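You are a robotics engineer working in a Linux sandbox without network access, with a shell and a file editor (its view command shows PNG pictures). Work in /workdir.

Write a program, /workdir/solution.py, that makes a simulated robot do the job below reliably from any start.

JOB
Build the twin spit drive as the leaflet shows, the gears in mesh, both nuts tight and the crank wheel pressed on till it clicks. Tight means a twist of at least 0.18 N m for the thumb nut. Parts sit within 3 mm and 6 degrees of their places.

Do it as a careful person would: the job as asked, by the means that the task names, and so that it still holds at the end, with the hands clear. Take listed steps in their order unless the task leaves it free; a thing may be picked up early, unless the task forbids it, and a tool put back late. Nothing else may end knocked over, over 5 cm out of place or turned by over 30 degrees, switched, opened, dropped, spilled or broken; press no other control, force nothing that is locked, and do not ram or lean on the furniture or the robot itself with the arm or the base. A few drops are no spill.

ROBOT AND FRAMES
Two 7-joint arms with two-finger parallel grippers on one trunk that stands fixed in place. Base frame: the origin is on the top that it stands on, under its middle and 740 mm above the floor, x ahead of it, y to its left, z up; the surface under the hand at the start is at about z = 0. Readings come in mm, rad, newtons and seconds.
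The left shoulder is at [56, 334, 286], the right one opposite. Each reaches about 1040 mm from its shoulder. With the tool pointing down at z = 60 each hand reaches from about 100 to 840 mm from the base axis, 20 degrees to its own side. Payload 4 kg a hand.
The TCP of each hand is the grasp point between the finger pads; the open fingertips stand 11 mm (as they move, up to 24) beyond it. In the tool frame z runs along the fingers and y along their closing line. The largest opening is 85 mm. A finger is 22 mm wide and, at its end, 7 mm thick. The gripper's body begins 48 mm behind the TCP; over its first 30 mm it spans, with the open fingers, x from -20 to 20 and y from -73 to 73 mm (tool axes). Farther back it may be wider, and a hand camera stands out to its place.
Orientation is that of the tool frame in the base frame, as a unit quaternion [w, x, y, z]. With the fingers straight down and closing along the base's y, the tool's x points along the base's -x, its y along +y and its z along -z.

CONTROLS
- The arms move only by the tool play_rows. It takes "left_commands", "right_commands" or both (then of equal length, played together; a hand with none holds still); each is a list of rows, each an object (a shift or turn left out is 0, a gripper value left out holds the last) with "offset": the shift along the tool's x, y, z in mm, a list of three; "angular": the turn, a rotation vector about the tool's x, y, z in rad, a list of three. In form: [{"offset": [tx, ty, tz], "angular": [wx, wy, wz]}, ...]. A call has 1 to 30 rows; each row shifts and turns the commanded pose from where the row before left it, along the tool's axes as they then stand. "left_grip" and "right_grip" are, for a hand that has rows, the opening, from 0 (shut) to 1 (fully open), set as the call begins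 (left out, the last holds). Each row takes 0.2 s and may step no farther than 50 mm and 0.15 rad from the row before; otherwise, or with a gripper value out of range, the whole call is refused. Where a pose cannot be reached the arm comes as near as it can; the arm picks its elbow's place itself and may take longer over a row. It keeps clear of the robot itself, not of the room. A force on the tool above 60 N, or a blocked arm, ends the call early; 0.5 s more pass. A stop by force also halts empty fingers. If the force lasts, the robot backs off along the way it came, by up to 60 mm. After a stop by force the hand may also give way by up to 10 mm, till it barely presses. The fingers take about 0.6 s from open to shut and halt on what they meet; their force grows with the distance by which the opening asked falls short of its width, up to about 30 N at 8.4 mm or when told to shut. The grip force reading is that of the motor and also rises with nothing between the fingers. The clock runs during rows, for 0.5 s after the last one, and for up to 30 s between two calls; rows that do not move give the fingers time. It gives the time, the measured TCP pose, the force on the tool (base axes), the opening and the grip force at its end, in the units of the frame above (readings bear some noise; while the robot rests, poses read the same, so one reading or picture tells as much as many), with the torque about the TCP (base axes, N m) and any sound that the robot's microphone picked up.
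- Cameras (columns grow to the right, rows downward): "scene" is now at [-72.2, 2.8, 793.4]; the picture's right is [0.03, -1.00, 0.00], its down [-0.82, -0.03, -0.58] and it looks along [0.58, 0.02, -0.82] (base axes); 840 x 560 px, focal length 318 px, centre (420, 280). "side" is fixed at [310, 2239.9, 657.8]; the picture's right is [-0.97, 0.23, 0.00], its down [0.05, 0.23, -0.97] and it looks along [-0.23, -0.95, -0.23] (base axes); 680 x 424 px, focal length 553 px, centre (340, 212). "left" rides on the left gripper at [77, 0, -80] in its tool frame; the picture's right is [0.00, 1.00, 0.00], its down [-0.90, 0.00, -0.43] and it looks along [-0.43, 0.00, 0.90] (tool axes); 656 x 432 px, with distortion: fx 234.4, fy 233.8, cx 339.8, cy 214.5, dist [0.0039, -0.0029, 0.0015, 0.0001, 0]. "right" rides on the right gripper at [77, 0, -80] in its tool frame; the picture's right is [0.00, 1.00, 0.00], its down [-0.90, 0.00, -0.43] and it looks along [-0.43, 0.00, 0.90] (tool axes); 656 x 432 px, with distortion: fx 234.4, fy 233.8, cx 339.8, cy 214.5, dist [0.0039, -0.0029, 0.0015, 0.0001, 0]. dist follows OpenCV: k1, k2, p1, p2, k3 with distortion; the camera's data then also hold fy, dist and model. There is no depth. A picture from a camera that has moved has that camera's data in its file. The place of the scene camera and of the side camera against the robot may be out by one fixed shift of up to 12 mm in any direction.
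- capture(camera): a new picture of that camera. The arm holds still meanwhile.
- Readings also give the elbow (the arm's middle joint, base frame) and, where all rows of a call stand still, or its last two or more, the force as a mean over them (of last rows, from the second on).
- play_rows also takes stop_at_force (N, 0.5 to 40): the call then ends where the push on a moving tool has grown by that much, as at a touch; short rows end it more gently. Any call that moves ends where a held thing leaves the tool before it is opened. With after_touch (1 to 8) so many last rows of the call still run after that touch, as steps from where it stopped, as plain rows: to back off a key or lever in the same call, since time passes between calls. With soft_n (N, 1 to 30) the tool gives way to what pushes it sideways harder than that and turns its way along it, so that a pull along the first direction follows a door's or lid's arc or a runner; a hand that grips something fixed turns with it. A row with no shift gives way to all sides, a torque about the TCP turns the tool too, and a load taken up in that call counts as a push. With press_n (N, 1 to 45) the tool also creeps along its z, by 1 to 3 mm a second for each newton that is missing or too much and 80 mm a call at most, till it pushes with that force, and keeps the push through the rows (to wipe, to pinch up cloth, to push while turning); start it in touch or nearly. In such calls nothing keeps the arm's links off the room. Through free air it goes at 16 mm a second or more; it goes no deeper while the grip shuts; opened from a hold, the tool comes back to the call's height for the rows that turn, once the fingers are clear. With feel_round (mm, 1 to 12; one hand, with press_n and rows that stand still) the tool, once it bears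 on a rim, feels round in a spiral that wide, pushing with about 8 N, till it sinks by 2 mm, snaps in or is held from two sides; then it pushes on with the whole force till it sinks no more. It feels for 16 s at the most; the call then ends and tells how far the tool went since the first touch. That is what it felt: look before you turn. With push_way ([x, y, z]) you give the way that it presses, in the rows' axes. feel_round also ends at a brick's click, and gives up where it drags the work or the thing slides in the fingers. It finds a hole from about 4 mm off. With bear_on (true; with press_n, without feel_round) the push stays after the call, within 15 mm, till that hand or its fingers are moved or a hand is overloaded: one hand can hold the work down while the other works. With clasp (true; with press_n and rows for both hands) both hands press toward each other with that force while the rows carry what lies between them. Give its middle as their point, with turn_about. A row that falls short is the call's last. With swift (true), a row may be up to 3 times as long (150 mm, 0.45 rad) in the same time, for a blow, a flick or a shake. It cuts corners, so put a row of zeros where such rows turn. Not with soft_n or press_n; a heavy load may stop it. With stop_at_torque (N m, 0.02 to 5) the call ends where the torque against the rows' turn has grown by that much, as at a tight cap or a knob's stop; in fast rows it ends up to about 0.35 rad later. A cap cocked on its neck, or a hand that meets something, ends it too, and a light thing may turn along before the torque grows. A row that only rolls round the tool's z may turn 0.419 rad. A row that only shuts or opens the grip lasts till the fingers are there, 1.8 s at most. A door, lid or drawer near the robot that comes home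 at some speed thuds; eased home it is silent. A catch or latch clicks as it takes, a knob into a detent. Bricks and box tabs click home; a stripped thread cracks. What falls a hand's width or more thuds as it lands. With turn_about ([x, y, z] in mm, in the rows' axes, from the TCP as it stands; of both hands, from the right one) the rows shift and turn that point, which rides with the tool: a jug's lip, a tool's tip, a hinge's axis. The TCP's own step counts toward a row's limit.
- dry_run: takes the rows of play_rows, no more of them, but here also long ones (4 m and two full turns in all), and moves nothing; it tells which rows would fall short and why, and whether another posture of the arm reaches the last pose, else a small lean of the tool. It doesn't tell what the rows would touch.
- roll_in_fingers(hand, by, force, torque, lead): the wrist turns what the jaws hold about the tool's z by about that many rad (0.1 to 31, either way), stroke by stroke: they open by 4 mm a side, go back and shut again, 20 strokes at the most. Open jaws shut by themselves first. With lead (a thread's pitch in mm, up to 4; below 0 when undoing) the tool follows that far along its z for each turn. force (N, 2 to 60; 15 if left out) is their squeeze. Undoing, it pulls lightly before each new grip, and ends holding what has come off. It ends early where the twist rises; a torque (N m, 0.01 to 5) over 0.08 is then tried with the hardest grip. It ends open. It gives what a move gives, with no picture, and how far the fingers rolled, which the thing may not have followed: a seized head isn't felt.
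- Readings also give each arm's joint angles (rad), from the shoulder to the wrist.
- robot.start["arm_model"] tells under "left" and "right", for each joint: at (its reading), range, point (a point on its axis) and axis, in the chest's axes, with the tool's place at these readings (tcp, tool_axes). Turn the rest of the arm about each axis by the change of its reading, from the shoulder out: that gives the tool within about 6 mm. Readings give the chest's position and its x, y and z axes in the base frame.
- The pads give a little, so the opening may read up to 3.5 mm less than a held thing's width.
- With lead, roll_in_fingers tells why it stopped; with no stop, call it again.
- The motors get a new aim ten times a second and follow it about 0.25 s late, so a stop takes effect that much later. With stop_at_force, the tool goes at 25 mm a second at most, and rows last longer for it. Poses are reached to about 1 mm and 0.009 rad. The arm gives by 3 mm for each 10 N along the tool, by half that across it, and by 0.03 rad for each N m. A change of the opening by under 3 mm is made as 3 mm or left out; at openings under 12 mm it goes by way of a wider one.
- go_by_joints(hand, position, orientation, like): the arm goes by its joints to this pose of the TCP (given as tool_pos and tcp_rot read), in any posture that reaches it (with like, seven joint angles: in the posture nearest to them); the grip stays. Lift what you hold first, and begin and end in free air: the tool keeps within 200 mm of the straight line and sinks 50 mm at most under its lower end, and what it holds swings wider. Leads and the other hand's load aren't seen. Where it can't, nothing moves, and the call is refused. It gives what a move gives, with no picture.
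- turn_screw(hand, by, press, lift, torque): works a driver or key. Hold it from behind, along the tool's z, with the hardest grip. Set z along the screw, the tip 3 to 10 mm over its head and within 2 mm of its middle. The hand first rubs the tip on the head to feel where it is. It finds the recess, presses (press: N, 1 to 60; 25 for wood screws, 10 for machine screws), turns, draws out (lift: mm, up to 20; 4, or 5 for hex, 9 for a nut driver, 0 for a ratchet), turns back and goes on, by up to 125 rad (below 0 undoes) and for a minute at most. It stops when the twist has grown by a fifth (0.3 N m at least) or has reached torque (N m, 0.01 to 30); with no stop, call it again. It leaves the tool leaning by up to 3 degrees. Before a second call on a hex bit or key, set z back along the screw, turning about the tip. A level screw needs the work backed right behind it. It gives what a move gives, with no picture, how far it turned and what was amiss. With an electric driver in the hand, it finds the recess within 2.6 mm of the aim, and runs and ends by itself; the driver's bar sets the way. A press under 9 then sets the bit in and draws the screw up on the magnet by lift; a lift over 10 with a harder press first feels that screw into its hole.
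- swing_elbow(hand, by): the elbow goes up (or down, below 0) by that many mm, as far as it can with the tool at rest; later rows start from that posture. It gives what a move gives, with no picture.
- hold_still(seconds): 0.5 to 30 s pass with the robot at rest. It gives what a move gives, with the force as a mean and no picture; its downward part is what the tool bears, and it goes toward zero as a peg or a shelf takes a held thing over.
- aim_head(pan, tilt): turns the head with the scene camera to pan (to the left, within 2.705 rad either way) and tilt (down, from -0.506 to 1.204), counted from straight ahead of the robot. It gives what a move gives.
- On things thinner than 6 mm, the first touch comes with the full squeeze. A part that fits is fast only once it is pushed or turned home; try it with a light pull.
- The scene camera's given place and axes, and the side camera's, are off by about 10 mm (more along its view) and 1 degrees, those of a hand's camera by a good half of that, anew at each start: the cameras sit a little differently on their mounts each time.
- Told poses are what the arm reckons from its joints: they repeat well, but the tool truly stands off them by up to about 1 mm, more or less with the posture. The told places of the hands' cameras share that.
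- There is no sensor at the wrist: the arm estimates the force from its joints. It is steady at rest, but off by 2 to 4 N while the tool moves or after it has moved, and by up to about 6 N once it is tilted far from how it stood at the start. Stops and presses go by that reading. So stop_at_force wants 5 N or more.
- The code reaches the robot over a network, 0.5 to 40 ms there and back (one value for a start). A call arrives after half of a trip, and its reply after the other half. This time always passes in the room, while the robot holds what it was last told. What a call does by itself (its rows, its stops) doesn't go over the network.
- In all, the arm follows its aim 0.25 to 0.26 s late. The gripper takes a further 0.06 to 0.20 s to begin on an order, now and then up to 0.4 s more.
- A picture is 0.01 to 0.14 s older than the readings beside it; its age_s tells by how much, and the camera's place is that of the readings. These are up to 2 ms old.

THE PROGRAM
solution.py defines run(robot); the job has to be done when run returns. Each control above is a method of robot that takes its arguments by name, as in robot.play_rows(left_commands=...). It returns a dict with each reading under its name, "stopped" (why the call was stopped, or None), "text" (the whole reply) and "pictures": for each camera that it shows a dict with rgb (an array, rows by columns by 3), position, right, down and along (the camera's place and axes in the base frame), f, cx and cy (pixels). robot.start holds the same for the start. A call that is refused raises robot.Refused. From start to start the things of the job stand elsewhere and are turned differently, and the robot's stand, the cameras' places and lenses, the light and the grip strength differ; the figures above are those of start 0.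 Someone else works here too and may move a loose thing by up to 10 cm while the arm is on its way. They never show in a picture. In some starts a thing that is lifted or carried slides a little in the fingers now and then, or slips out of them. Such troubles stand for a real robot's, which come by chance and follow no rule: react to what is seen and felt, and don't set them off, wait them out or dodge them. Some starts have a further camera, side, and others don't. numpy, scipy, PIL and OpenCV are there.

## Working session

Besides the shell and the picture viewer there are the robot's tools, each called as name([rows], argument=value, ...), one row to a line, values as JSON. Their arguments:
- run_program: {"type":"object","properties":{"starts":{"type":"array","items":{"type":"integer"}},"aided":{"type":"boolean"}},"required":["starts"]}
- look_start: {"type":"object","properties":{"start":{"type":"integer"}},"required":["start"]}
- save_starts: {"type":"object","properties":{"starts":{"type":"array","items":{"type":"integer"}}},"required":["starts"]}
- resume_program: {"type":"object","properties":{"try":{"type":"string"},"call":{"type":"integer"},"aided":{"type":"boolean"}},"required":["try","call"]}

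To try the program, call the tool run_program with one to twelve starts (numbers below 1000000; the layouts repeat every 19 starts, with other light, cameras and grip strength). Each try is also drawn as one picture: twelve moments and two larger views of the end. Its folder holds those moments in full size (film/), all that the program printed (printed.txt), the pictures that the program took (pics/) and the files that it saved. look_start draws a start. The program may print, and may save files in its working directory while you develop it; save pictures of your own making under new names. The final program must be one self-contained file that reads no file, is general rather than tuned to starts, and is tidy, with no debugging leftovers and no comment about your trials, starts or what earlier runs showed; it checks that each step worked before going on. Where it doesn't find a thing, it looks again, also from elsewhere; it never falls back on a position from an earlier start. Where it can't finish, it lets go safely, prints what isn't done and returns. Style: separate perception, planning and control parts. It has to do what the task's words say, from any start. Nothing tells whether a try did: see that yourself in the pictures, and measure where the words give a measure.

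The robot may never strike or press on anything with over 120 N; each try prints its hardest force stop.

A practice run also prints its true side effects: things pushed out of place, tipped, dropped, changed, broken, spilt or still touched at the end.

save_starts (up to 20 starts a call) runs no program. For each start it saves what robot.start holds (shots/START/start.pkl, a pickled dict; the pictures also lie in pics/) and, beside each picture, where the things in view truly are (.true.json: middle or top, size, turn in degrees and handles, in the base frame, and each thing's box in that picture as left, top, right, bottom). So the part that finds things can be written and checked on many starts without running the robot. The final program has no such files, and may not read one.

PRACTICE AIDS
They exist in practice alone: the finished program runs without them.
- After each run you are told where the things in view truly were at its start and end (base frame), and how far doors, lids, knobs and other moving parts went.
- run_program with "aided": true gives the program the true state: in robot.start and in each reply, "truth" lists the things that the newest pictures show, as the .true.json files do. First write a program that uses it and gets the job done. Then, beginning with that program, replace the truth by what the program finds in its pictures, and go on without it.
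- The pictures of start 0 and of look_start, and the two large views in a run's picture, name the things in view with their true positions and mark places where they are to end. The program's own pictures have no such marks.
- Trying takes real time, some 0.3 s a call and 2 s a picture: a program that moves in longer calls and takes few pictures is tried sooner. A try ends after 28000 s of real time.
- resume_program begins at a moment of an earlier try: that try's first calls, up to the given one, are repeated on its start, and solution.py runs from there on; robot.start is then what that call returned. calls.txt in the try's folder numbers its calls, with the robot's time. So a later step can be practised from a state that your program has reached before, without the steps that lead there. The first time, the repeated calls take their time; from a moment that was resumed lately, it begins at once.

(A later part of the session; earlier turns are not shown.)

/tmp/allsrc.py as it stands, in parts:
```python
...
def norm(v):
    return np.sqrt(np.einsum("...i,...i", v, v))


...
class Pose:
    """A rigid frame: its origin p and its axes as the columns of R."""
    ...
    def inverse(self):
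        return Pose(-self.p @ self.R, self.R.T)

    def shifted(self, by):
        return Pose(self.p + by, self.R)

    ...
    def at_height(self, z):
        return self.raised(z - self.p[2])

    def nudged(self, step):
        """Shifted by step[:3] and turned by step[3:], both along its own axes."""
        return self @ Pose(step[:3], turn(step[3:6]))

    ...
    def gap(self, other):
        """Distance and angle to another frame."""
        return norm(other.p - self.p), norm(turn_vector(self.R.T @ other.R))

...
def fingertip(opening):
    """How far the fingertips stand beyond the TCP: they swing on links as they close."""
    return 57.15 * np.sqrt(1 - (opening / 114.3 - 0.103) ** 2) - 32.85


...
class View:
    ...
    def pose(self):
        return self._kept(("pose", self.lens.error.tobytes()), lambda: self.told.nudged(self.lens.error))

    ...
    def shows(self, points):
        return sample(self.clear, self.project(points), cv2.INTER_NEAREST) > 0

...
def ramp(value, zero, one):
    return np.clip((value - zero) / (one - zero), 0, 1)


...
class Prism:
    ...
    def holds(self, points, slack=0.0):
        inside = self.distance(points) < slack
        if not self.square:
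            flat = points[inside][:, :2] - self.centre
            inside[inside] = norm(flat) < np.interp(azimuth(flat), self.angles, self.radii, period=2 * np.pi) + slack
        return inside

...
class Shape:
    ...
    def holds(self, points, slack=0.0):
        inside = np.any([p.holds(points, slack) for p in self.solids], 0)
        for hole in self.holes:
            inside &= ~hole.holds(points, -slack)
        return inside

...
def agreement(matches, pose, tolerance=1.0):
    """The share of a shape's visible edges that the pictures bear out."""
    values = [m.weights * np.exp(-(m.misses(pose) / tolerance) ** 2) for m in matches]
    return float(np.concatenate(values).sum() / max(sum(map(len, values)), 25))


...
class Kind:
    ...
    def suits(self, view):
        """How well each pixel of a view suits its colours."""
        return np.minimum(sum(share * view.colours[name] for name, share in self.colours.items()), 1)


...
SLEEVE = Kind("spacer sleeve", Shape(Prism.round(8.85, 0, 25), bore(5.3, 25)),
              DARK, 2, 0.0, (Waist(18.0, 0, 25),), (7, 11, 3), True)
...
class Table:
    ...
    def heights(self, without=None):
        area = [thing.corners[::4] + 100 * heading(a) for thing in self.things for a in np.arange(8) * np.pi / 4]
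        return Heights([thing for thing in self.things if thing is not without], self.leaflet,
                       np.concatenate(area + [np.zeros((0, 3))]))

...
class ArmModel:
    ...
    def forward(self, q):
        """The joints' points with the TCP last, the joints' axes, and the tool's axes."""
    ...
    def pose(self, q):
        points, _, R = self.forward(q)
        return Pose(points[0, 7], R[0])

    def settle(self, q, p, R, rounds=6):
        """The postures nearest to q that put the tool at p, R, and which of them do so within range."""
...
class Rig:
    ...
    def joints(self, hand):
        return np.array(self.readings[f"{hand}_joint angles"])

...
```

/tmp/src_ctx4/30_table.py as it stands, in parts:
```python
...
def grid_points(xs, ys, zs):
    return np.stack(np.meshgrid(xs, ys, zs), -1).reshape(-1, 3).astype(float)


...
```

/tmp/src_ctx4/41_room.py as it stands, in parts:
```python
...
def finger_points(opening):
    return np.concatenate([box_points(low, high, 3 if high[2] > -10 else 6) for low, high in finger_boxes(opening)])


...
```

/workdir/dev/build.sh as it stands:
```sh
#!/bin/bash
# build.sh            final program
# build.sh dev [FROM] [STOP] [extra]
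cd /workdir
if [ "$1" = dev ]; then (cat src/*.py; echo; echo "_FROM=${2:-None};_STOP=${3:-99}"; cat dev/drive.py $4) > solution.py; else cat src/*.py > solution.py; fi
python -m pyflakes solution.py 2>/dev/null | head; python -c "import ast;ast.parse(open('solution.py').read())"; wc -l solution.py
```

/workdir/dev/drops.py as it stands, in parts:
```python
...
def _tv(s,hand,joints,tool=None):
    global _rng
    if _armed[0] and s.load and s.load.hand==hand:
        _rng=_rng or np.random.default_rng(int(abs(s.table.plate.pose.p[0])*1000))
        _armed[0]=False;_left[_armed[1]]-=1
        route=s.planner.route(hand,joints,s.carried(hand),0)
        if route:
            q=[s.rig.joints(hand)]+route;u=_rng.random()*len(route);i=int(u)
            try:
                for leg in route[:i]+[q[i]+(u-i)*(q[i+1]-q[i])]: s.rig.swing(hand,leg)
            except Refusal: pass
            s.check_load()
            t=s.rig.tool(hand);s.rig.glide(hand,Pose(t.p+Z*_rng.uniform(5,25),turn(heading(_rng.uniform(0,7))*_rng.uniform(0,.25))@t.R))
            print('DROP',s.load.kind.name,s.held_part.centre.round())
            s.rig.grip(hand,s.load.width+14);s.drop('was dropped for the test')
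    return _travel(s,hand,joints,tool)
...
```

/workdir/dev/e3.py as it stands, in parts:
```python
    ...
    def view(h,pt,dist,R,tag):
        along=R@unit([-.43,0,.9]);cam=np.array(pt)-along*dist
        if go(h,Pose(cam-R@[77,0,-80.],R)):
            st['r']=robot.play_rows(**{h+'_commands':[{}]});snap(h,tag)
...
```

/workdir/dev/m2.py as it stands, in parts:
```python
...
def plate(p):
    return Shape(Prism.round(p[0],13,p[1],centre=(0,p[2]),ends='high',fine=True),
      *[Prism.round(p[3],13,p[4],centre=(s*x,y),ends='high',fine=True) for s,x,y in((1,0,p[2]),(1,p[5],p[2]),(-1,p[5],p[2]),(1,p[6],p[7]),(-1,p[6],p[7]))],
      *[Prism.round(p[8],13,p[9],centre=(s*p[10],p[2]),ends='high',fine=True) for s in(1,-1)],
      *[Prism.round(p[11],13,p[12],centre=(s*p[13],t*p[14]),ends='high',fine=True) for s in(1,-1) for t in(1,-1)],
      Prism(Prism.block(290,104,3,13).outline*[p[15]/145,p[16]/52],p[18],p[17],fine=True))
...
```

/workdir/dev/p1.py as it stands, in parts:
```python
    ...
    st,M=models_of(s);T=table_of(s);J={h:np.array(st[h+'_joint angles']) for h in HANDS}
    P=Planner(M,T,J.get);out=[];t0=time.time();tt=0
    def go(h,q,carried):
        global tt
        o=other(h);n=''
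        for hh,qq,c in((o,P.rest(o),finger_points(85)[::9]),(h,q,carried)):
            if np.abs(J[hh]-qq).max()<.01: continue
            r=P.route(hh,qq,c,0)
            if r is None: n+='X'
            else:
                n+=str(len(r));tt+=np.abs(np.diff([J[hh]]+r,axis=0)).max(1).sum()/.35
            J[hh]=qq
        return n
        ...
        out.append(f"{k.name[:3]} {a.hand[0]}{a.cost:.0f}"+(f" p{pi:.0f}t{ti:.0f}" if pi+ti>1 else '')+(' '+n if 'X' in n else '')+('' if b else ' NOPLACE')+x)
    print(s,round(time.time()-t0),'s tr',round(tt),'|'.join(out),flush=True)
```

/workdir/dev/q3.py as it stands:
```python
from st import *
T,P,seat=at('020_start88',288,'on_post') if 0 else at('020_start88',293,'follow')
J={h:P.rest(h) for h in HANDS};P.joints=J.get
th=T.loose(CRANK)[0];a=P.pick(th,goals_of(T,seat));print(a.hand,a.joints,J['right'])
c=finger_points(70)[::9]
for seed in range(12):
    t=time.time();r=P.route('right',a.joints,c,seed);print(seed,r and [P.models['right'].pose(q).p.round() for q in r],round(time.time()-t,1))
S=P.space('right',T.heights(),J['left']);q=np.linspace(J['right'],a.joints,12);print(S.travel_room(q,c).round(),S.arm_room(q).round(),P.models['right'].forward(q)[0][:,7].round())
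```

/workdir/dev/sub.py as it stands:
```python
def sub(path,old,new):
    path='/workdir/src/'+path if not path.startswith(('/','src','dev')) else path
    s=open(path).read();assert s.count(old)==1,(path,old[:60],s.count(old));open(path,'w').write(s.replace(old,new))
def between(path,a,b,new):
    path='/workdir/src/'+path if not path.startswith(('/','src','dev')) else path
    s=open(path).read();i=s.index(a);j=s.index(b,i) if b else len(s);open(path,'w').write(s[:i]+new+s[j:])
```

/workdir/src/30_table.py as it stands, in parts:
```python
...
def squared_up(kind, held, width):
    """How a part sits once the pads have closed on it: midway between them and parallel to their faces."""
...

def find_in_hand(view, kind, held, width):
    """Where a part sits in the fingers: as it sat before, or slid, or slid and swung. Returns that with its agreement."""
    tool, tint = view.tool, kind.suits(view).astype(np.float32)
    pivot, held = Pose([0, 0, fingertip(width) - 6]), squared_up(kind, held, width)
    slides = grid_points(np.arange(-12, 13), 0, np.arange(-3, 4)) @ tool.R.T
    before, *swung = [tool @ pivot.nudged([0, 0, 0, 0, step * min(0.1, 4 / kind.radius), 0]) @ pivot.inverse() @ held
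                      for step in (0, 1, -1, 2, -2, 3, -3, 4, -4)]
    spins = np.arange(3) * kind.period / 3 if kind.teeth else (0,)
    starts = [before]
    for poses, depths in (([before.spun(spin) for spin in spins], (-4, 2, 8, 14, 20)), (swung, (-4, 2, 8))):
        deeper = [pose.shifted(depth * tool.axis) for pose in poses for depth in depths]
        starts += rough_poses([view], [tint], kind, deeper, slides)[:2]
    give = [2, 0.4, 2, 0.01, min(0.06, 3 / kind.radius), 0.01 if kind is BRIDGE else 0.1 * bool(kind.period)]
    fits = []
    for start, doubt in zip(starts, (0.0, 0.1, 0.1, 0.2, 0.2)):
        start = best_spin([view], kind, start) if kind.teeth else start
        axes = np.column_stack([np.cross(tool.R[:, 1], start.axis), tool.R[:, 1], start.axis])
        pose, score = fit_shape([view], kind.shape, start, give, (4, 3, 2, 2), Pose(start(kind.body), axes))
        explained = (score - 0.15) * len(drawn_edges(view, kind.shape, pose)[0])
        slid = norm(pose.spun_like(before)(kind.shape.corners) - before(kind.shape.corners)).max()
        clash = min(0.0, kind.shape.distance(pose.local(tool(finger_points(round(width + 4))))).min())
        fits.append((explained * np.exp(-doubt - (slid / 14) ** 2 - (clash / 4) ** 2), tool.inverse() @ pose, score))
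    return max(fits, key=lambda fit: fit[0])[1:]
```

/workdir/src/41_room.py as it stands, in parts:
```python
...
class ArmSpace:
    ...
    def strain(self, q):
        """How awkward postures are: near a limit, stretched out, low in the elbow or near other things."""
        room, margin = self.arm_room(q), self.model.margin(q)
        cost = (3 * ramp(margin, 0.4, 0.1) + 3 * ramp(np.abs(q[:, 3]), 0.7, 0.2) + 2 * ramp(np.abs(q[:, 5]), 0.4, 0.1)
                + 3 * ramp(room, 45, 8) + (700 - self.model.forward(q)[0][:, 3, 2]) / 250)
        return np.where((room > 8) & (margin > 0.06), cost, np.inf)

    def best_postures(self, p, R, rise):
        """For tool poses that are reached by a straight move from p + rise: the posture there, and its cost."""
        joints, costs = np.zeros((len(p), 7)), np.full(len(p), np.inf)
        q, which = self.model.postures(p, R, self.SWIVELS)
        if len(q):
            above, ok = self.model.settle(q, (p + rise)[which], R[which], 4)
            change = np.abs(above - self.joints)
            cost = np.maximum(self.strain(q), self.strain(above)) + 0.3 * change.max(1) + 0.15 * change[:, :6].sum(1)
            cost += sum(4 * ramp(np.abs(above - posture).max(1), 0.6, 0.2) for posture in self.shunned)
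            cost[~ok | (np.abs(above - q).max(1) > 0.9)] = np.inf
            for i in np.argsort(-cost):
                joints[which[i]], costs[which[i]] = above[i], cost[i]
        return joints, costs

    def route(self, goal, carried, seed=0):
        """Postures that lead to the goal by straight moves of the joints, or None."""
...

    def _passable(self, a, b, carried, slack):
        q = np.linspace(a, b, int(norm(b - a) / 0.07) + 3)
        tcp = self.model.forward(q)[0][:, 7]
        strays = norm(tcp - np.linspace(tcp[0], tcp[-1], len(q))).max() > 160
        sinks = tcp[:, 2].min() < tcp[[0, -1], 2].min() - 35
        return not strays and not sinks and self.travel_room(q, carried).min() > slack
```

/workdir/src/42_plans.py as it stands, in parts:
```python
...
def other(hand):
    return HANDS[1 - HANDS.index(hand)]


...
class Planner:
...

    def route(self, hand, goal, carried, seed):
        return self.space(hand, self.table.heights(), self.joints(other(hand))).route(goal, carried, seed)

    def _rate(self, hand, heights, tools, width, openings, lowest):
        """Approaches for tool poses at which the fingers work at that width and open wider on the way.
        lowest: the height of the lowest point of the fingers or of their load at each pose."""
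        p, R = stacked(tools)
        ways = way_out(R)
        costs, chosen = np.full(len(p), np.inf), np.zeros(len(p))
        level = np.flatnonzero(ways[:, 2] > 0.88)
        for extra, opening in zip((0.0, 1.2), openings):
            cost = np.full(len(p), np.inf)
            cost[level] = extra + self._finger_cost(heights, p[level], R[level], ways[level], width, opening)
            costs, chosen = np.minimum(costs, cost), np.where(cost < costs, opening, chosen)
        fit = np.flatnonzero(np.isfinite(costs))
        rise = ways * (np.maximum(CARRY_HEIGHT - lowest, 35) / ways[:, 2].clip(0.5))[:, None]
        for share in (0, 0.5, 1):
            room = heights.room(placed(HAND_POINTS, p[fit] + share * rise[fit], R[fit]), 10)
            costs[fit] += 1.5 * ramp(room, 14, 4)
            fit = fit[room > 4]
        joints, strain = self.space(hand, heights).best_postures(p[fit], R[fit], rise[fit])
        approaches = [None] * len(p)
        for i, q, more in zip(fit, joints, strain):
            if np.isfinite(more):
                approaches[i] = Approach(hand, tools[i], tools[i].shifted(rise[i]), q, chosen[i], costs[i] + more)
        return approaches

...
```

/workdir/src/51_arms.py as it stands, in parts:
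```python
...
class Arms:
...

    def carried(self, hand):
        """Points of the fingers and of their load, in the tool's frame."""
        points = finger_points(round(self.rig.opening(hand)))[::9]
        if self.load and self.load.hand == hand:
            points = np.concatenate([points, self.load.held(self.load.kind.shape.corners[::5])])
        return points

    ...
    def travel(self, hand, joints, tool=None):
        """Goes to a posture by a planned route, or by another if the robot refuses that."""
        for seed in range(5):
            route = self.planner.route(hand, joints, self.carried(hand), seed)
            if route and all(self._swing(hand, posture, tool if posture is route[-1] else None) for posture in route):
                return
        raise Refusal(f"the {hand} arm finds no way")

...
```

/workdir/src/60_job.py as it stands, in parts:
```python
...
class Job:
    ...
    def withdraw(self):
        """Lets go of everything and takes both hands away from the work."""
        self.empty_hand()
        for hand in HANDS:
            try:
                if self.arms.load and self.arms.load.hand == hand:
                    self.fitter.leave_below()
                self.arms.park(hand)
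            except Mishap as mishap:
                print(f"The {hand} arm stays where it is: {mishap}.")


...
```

View /workdir/v/a.png

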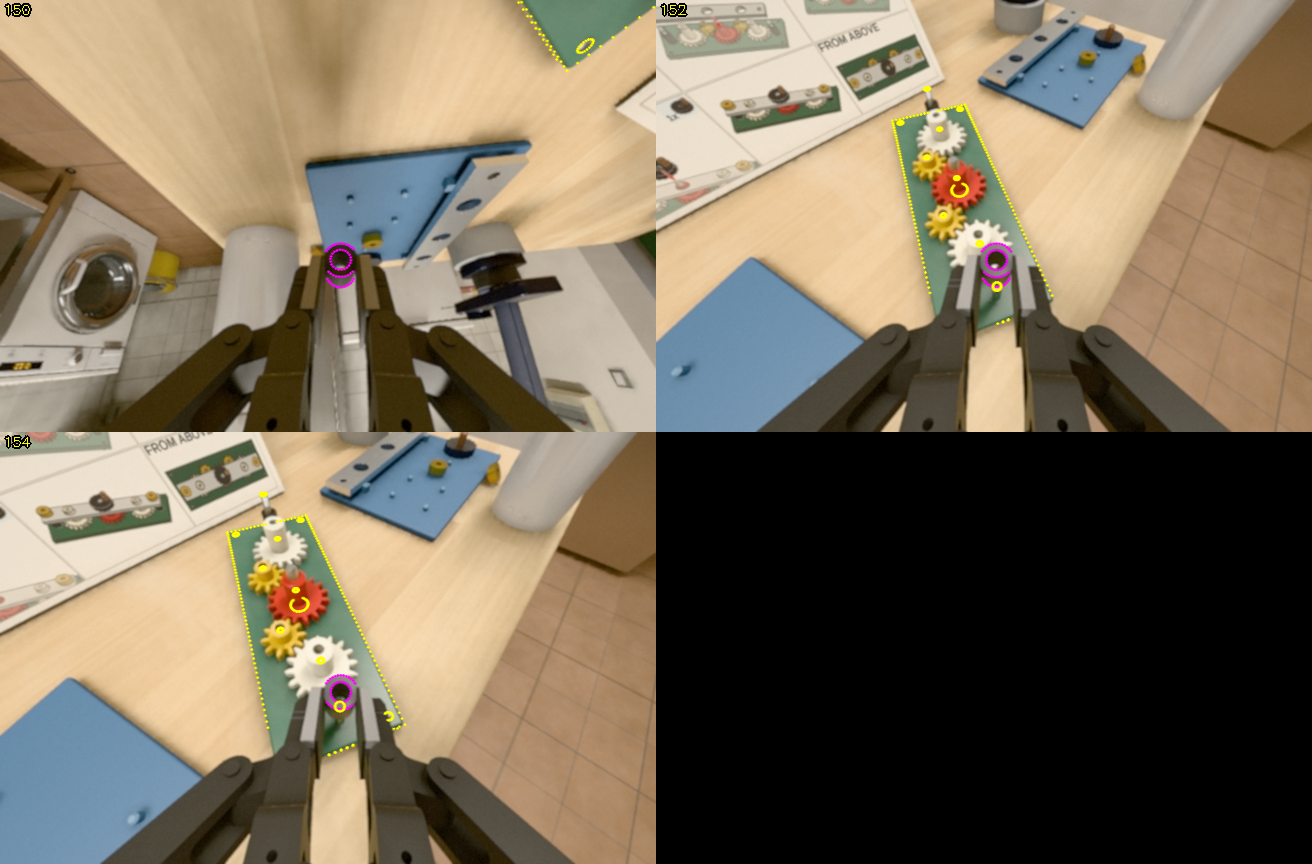

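```bash
cd /workdir/dev && export OMP_NUM_THREADS=1 OPENBLAS_NUM_THREADS=1 && python - <<'EOF'
from sub import *
between('30_table.py','def find_in_hand','    spins = np.arange(3) * kind.period / 3 if kind.teeth else (0,)\n    starts','''def find_in_hand(view, kind, held, width):
    """Where a part sits in the fingers: as it sat before, or slid, or slid and swung. Returns that with its agreement.
    A sleeve is taken not to have swung, since its lean hardly shows."""
    tool, tint = view.tool, kind.suits(view).astype(np.float32)
    pivot, held = Pose([0, 0, fingertip(width) - 6]), squared_up(kind, held, width)
    slides = grid_points(np.arange(-12, 13), 0, np.arange(-3, 4)) @ tool.R.T
    swing = min(0.1, 4 / kind.radius) * (kind is not SLEEVE)
    before, *swung = [tool @ pivot.nudged([0, 0, 0, 0, step * swing, 0]) @ pivot.inverse() @ held
                      for step in (0, 1, -1, 2, -2, 3, -3, 4, -4)]
''')
sub('30_table.py','give = [2, 0.4, 2, 0.01, min(0.06, 3 / kind.radius), 0.01','give = [2, 0.4, 2, 0.01, min(0.06, 0.75 * swing), 0.01')
sub('41_room.py','''            change = np.abs(above - self.joints)
            cost = np.maximum(self.strain(q), self.strain(above)) + 0.3 * change.max(1) + 0.15 * change[:, :6].sum(1)
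''','''            change, halfway = np.abs(above - self.joints), self.model.forward((above + self.joints) / 2)[0][:, 7]
            detour = norm(halfway - ((p + rise)[which] + self.model.pose(self.joints).p) / 2)
            cost = np.maximum(self.strain(q), self.strain(above)) + 0.3 * change.max(1) + 0.15 * change[:, :6].sum(1)
            cost += 2.5 * ramp(detour, 150, 550)
''')
EOF
python q3.py; python h1.py spacer thumb| cut -c1-100
```

```text
right [ 1.167  1.005 -1.142  1.49   0.938  1.26   1.459] [ 0.413  0.215  1.395  1.58  -0.212  1.525  1.774]
0 [array([ 166., -109.,  345.]), array([-23., 184., 115.])] 0.3
1 [array([344., -17., 342.]), array([-23., 184., 115.])] 0.4
2 [array([ 376., -157.,  532.]), array([-23., 184., 115.])] 0.3
3 [array([382., 114., 356.]), array([-23., 184., 115.])] 0.3
4 [array([529., -41., 315.]), array([-23., 184., 115.])] 0.3
5 [array([ 454., -135.,  353.]), array([277.,  71., 151.]), array([-23., 184., 115.])] 0.3
6 [array([204.,  52., 381.]), array([-23., 184., 115.])] 0.3
7 None 0.3
8 None 0.3
9 None 0.3
10 None 0.3
11 None 0.3
[ 203.  199.  196.  129.  -15.  -97. -102.  -77.   12.    3.    6.   29.] [203. 199. 196. 189. 182. 176. 169. 160. 109.  44.  15.  46.] [[ 330. -560.  370.]
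 [ 377. -505.  345.]
 [ 414. -443.  317.]
 [ 441. -373.  287.]
 [ 454. -294.  253.]
 [ 449. -210.  217.]
 [ 424. -122.  181.]
 [ 375.  -35.  147.]
 [ 302.   44.  119.]
 [ 207.  110.  102.]
 [  96.  157.   99.]
 [ -23.  184.  115.]]
017_start48 595 * thumb  tool err [-0.1 -0.6  1.3] tilt 9 22 a 0.75 pitch 33
017_start48 597  thumb  tool err [-0.1 -0.7 -0.5] tilt 3 13 a 0.73 pitch 35
017_start48 623  thumb  tool err [ 2.8  0.9 -1.3] tilt 89 88 a 0.55 pitch -58
018_start58 364  thumb  tool err [-0.  -1.4  0.1] tilt 0 4 a 0.72 pitch 27
018_start72 223 * thumb  tool err [-0.7  0.8  1.1] tilt 48 41 a 0.82 pitch 46
018_start72 226  thumb  tool err [ 0.9  0.9 -0.8] tilt 1 7 a 0.73 pitch 46
018_start72 228  thumb  tool err [ 0.9 -0.3 -1.1] tilt 1 6 a 0.78 pitch 46
018_start75 149  spacer tool err [-2.1  0.4  3.6] tilt 5 175 a 0.57 pitch -45
018_start75 151  spacer tool err [-3.2  0.1  3.9] tilt 5 175 a 0.58 pitch -45
018_start75 162  spacer tool err [-2.1  1.5  5.3] tilt 85 100 a 0.73 pitch -45
018_start75 204  spacer tool err [-2.5 -0.2  2. ] tilt 7 173 a 0.59 pitch -45
020_start78 216  thumb  tool err [-0.4  0.5 -0. ] tilt 1 6 a 0.68 pitch 33
020_start85 182  thumb  tool err [ 0.5 -0.2 -0. ] tilt 1 5 a 0.78 pitch 29
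020_start85 213 * thumb  tool err [-0.7  0.5 -0.3] tilt 50 43 a 0.80 pitch 44
020_start85 216  thumb  tool err [ 0.5 -0.4 -1.3] tilt 0 8 a 0.80 pitch 44
020_start85 218  thumb  tool err [ 0.1 -0.9 -0.7] tilt 0 8 a 0.87 pitch 44
020_start88 236 * thumb  tool err [-3.6 -0.1  6.4] tilt 50 47 a 0.68 pitch -61
020_start88 243  thumb  tool err [-1.8 -0.1  3.5] tilt 20 21 a 0.68 pitch -59
spacer sleeve 243 median [0.3 0.1 0.4 0.1] sd [0.8 0.6 0.9 0.6]
thumb nut 172 median [ 0.1 -0.   0.5 -0.5] sd [0.8 0.7 0.8 2.1]
60
```

```bash
cd /workdir/dev && export OMP_NUM_THREADS=1 OPENBLAS_NUM_THREADS=1 && python - <<'EOF'
from sub import *
sub('41_room.py','''    def _passable(self''','''    def inland_route(self, goal, carried, centre):
        """A route that bends toward the leaflet as far as a given centre, and so away from the table's edge.
        None if there is no need or no room for it."""
        halfway, inward = (self.joints + goal) / 2, self.leaflet.R[:, 1]
        start, middle, end = map(self.model.pose, (self.joints, halfway, goal))
        bend = min((centre - middle.p) @ inward, 0.45 * start.gap(end)[0])
        stop = middle.shifted(bend * inward).at_height(max(start.p[2], end.p[2]))
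        (posture,), (reached,) = self.model.settle([halfway], stop.p, stop.R)
        legs = itertools.pairwise((self.joints, posture, goal))
        return [posture, goal] if bend > 40 and reached and all(self._passable(*leg, carried, 0) for leg in legs) else None

    def _passable(self''')
between('42_plans.py','    def route(self, hand','    def _rate','''    def route(self, hand, goal, carried, laden, seed):
        """Postures that lead to a goal. A load is kept over the middle of the work if may be, so that a fall does not lose it."""
        space = self.space(hand, self.table.heights(), self.joints(other(hand)))
        inland = laden and not seed and space.inland_route(goal, carried, self.table.plate.pose.p)
        return inland or space.route(goal, carried, seed)

''')
sub('51_arms.py','''self.planner.route(hand, joints, self.carried(hand), seed)''','''self.planner.route(hand, joints, self.carried(hand), self.holds(hand), seed)''')
sub('51_arms.py','''    def carried(self, hand):''','''    def holds(self, hand):
        return self.load is not None and self.load.hand == hand

    def carried(self, hand):''')
sub('51_arms.py','''        if self.load and self.load.hand == hand:
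            points =''','''        if self.holds(hand):
            points =''')
sub('60_job.py','if self.arms.load and self.arms.load.hand == hand:','if self.arms.holds(hand):')
sub('/workdir/dev/p1.py','r=P.route(hh,qq,c,0)','''r=P.route(hh,qq,c,len(c)>len(finger_points(85)[::9])+2,0)
            if r and len(c)>len(finger_points(85)[::9])+2:
                path=[J[hh]]+r;pts=np.concatenate([M[hh].forward(np.linspace(a,b,9))[0][:,7] for a,b in zip(path,path[1:])]);OUT.append(f"{len(r)}:{-((pts-T.plate.pose.p)@T.leaflet.R[:,1]).mean():.0f}")''')
sub('/workdir/dev/p1.py',"out=[];t0","out=[];OUT=[];t0")
sub('/workdir/dev/p1.py',"'|'.join(out),flush","'|'.join(out) if '-v' in os.environ.get('V','') else [o for o in out if 'X' in o or 'NO' in o],' '.join(OUT),flush")
sub('/workdir/dev/drops.py','s.carried(hand),0)','s.carried(hand),True,0)')
EOF
(timeout 570 python p1.py 0 1 3 5 21 25 26 27 > /tmp/p1a.txt & timeout 570 python p1.py 28 29 30 31 32 34 36 37 > /tmp/p1b.txt; wait); cat /tmp/p1a.txt /tmp/p1b.txt
```

```text
0 53 s tr 81 [] 1:-46 1:-0 2:24 2:7 1:15 2:45 2:10 1:-22 1:-52 1:-18 1:-63 1:-33 1:-45 1:-45 1:19 1:-100 1:-21 2:14 1:-24 1:-15 2:52 2:55 2:23
1 53 s tr 72 [] 2:3 2:39 2:35 2:27 2:44 2:63 2:15 1:22 1:18 2:16 2:13 2:0 2:27 2:56 2:61 2:-15 1:-9 2:19 2:14 2:16 2:29 2:22 1:23
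3 31 s tr 98 [] 1:-28 2:32 2:44 2:61 2:61 2:16 2:70 1:-35 2:-316 2:5 2:85 1:8 2:30 1:-57 1:-144 1:-86 1:-28 1:32 2:35 1:-48 1:-124 1:-40
5 48 s tr 120 [] 2:137 1:17 1:-4 2:31 2:23 1:17 1:-64 1:-71 1:-90 1:-69 2:-314 2:40 1:17 2:82 1:-60 2:-347 1:7 2:23 2:29 2:42 2:26 3:43 2:28
21 25 s tr 71 [] 2:28 2:35 2:-11 1:-3 1:10 2:25 1:33 2:12 2:4 1:14 1:-29 2:30 2:19 2:28 1:7 1:-9 1:28 1:26 2:35 2:43 2:17 2:13
25 23 s tr 60 [] 1:-72 1:1 2:28 2:23 2:25 2:30 1:-32 1:-41 1:-15 1:13 1:-11 2:20 2:40 2:42 1:23 2:9 2:28 2:29 2:23 1:40 2:43 2:45
26 19 s tr 75 [] 1:-15 1:11 1:-4 2:5 2:14 1:-19 1:-72 1:-36 1:-42 1:-71 2:15 1:82 2:83 2:31 2:4 2:9 2:22 2:40 2:70 2:35 2:55 2:45
27 23 s tr 66 [] 1:-69 1:-39 1:4 1:-25 2:10 2:46 2:-44 1:-100 1:-31 1:10 1:-57 1:-19 1:-63 2:28 2:14 1:-31 1:17 1:-39 1:-70 2:25 2:34 1:14
28 24 s tr 78 [] 1:16 2:26 2:10 2:-9 2:19 2:58 2:49 2:19 1:-14 2:3 2:17 1:-39 1:-26 2:40 2:25 1:-9 2:27 1:-5 1:-14 2:47 2:55 2:22
29 57 s tr 110 [] 1:-24 1:4 1:-42 1:-31 1:13 1:-49 1:-135 1:-84 1:-69 1:-100 1:-130 2:36 1:-32 1:-168 1:-1 1:-17 2:14 2:34 2:63 2:73 1:16 2:13 2:43
30 49 s tr 85 [] 1:-17 1:21 1:-9 1:-45 1:-83 1:-1 1:24 1:-36 1:-74 1:-44 2:27 1:-10 1:-6 2:92 2:97 2:-278 1:-27 1:10 1:-46 1:-6 2:45 2:38 2:7
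31 35 s tr 108 [] 2:166 1:34 1:26 1:-17 1:-13 2:37 1:32 1:-32 1:-67 1:-4 2:-237 2:85 2:-70 2:28 1:18 1:-41 2:-13 4:-75 1:-2 1:-70 2:23 2:18 1:-5
32 26 s tr 67 [] 1:-18 1:29 2:19 1:9 3:-7 2:-5 2:13 1:-14 2:57 1:-62 1:20 1:-74 1:-71 2:36 2:19 1:-31 1:15 1:-48 1:-41 2:49 2:48 1:19
34 32 s tr 71 [] 1:-2 1:8 1:15 2:26 2:39 1:12 1:-69 1:-17 1:-43 1:-91 1:-50 2:42 2:34 1:-34 1:-73 1:-21 1:-1 2:25 2:58 2:-1 1:-37 2:6
36 33 s tr 74 [] 1:3 2:24 2:26 2:33 2:30 2:15 1:-15 1:5 1:-8 1:-26 1:23 2:17 1:42 2:13 2:-1 1:14 2:36 2:52 2:34 2:55 2:30 2:40 2:34
37 23 s tr 94 [] 1:-2 2:19 1:7 2:16 2:52 1:21 1:-26 2:12 1:1 1:-34 1:13 2:37 2:44 2:-25 1:-145 1:-33 1:-8 2:22 2:27 1:-57 1:-36 2:15
```

```bash
cd /workdir && dev/build.sh dev
```

```text
2597 solution.py
```

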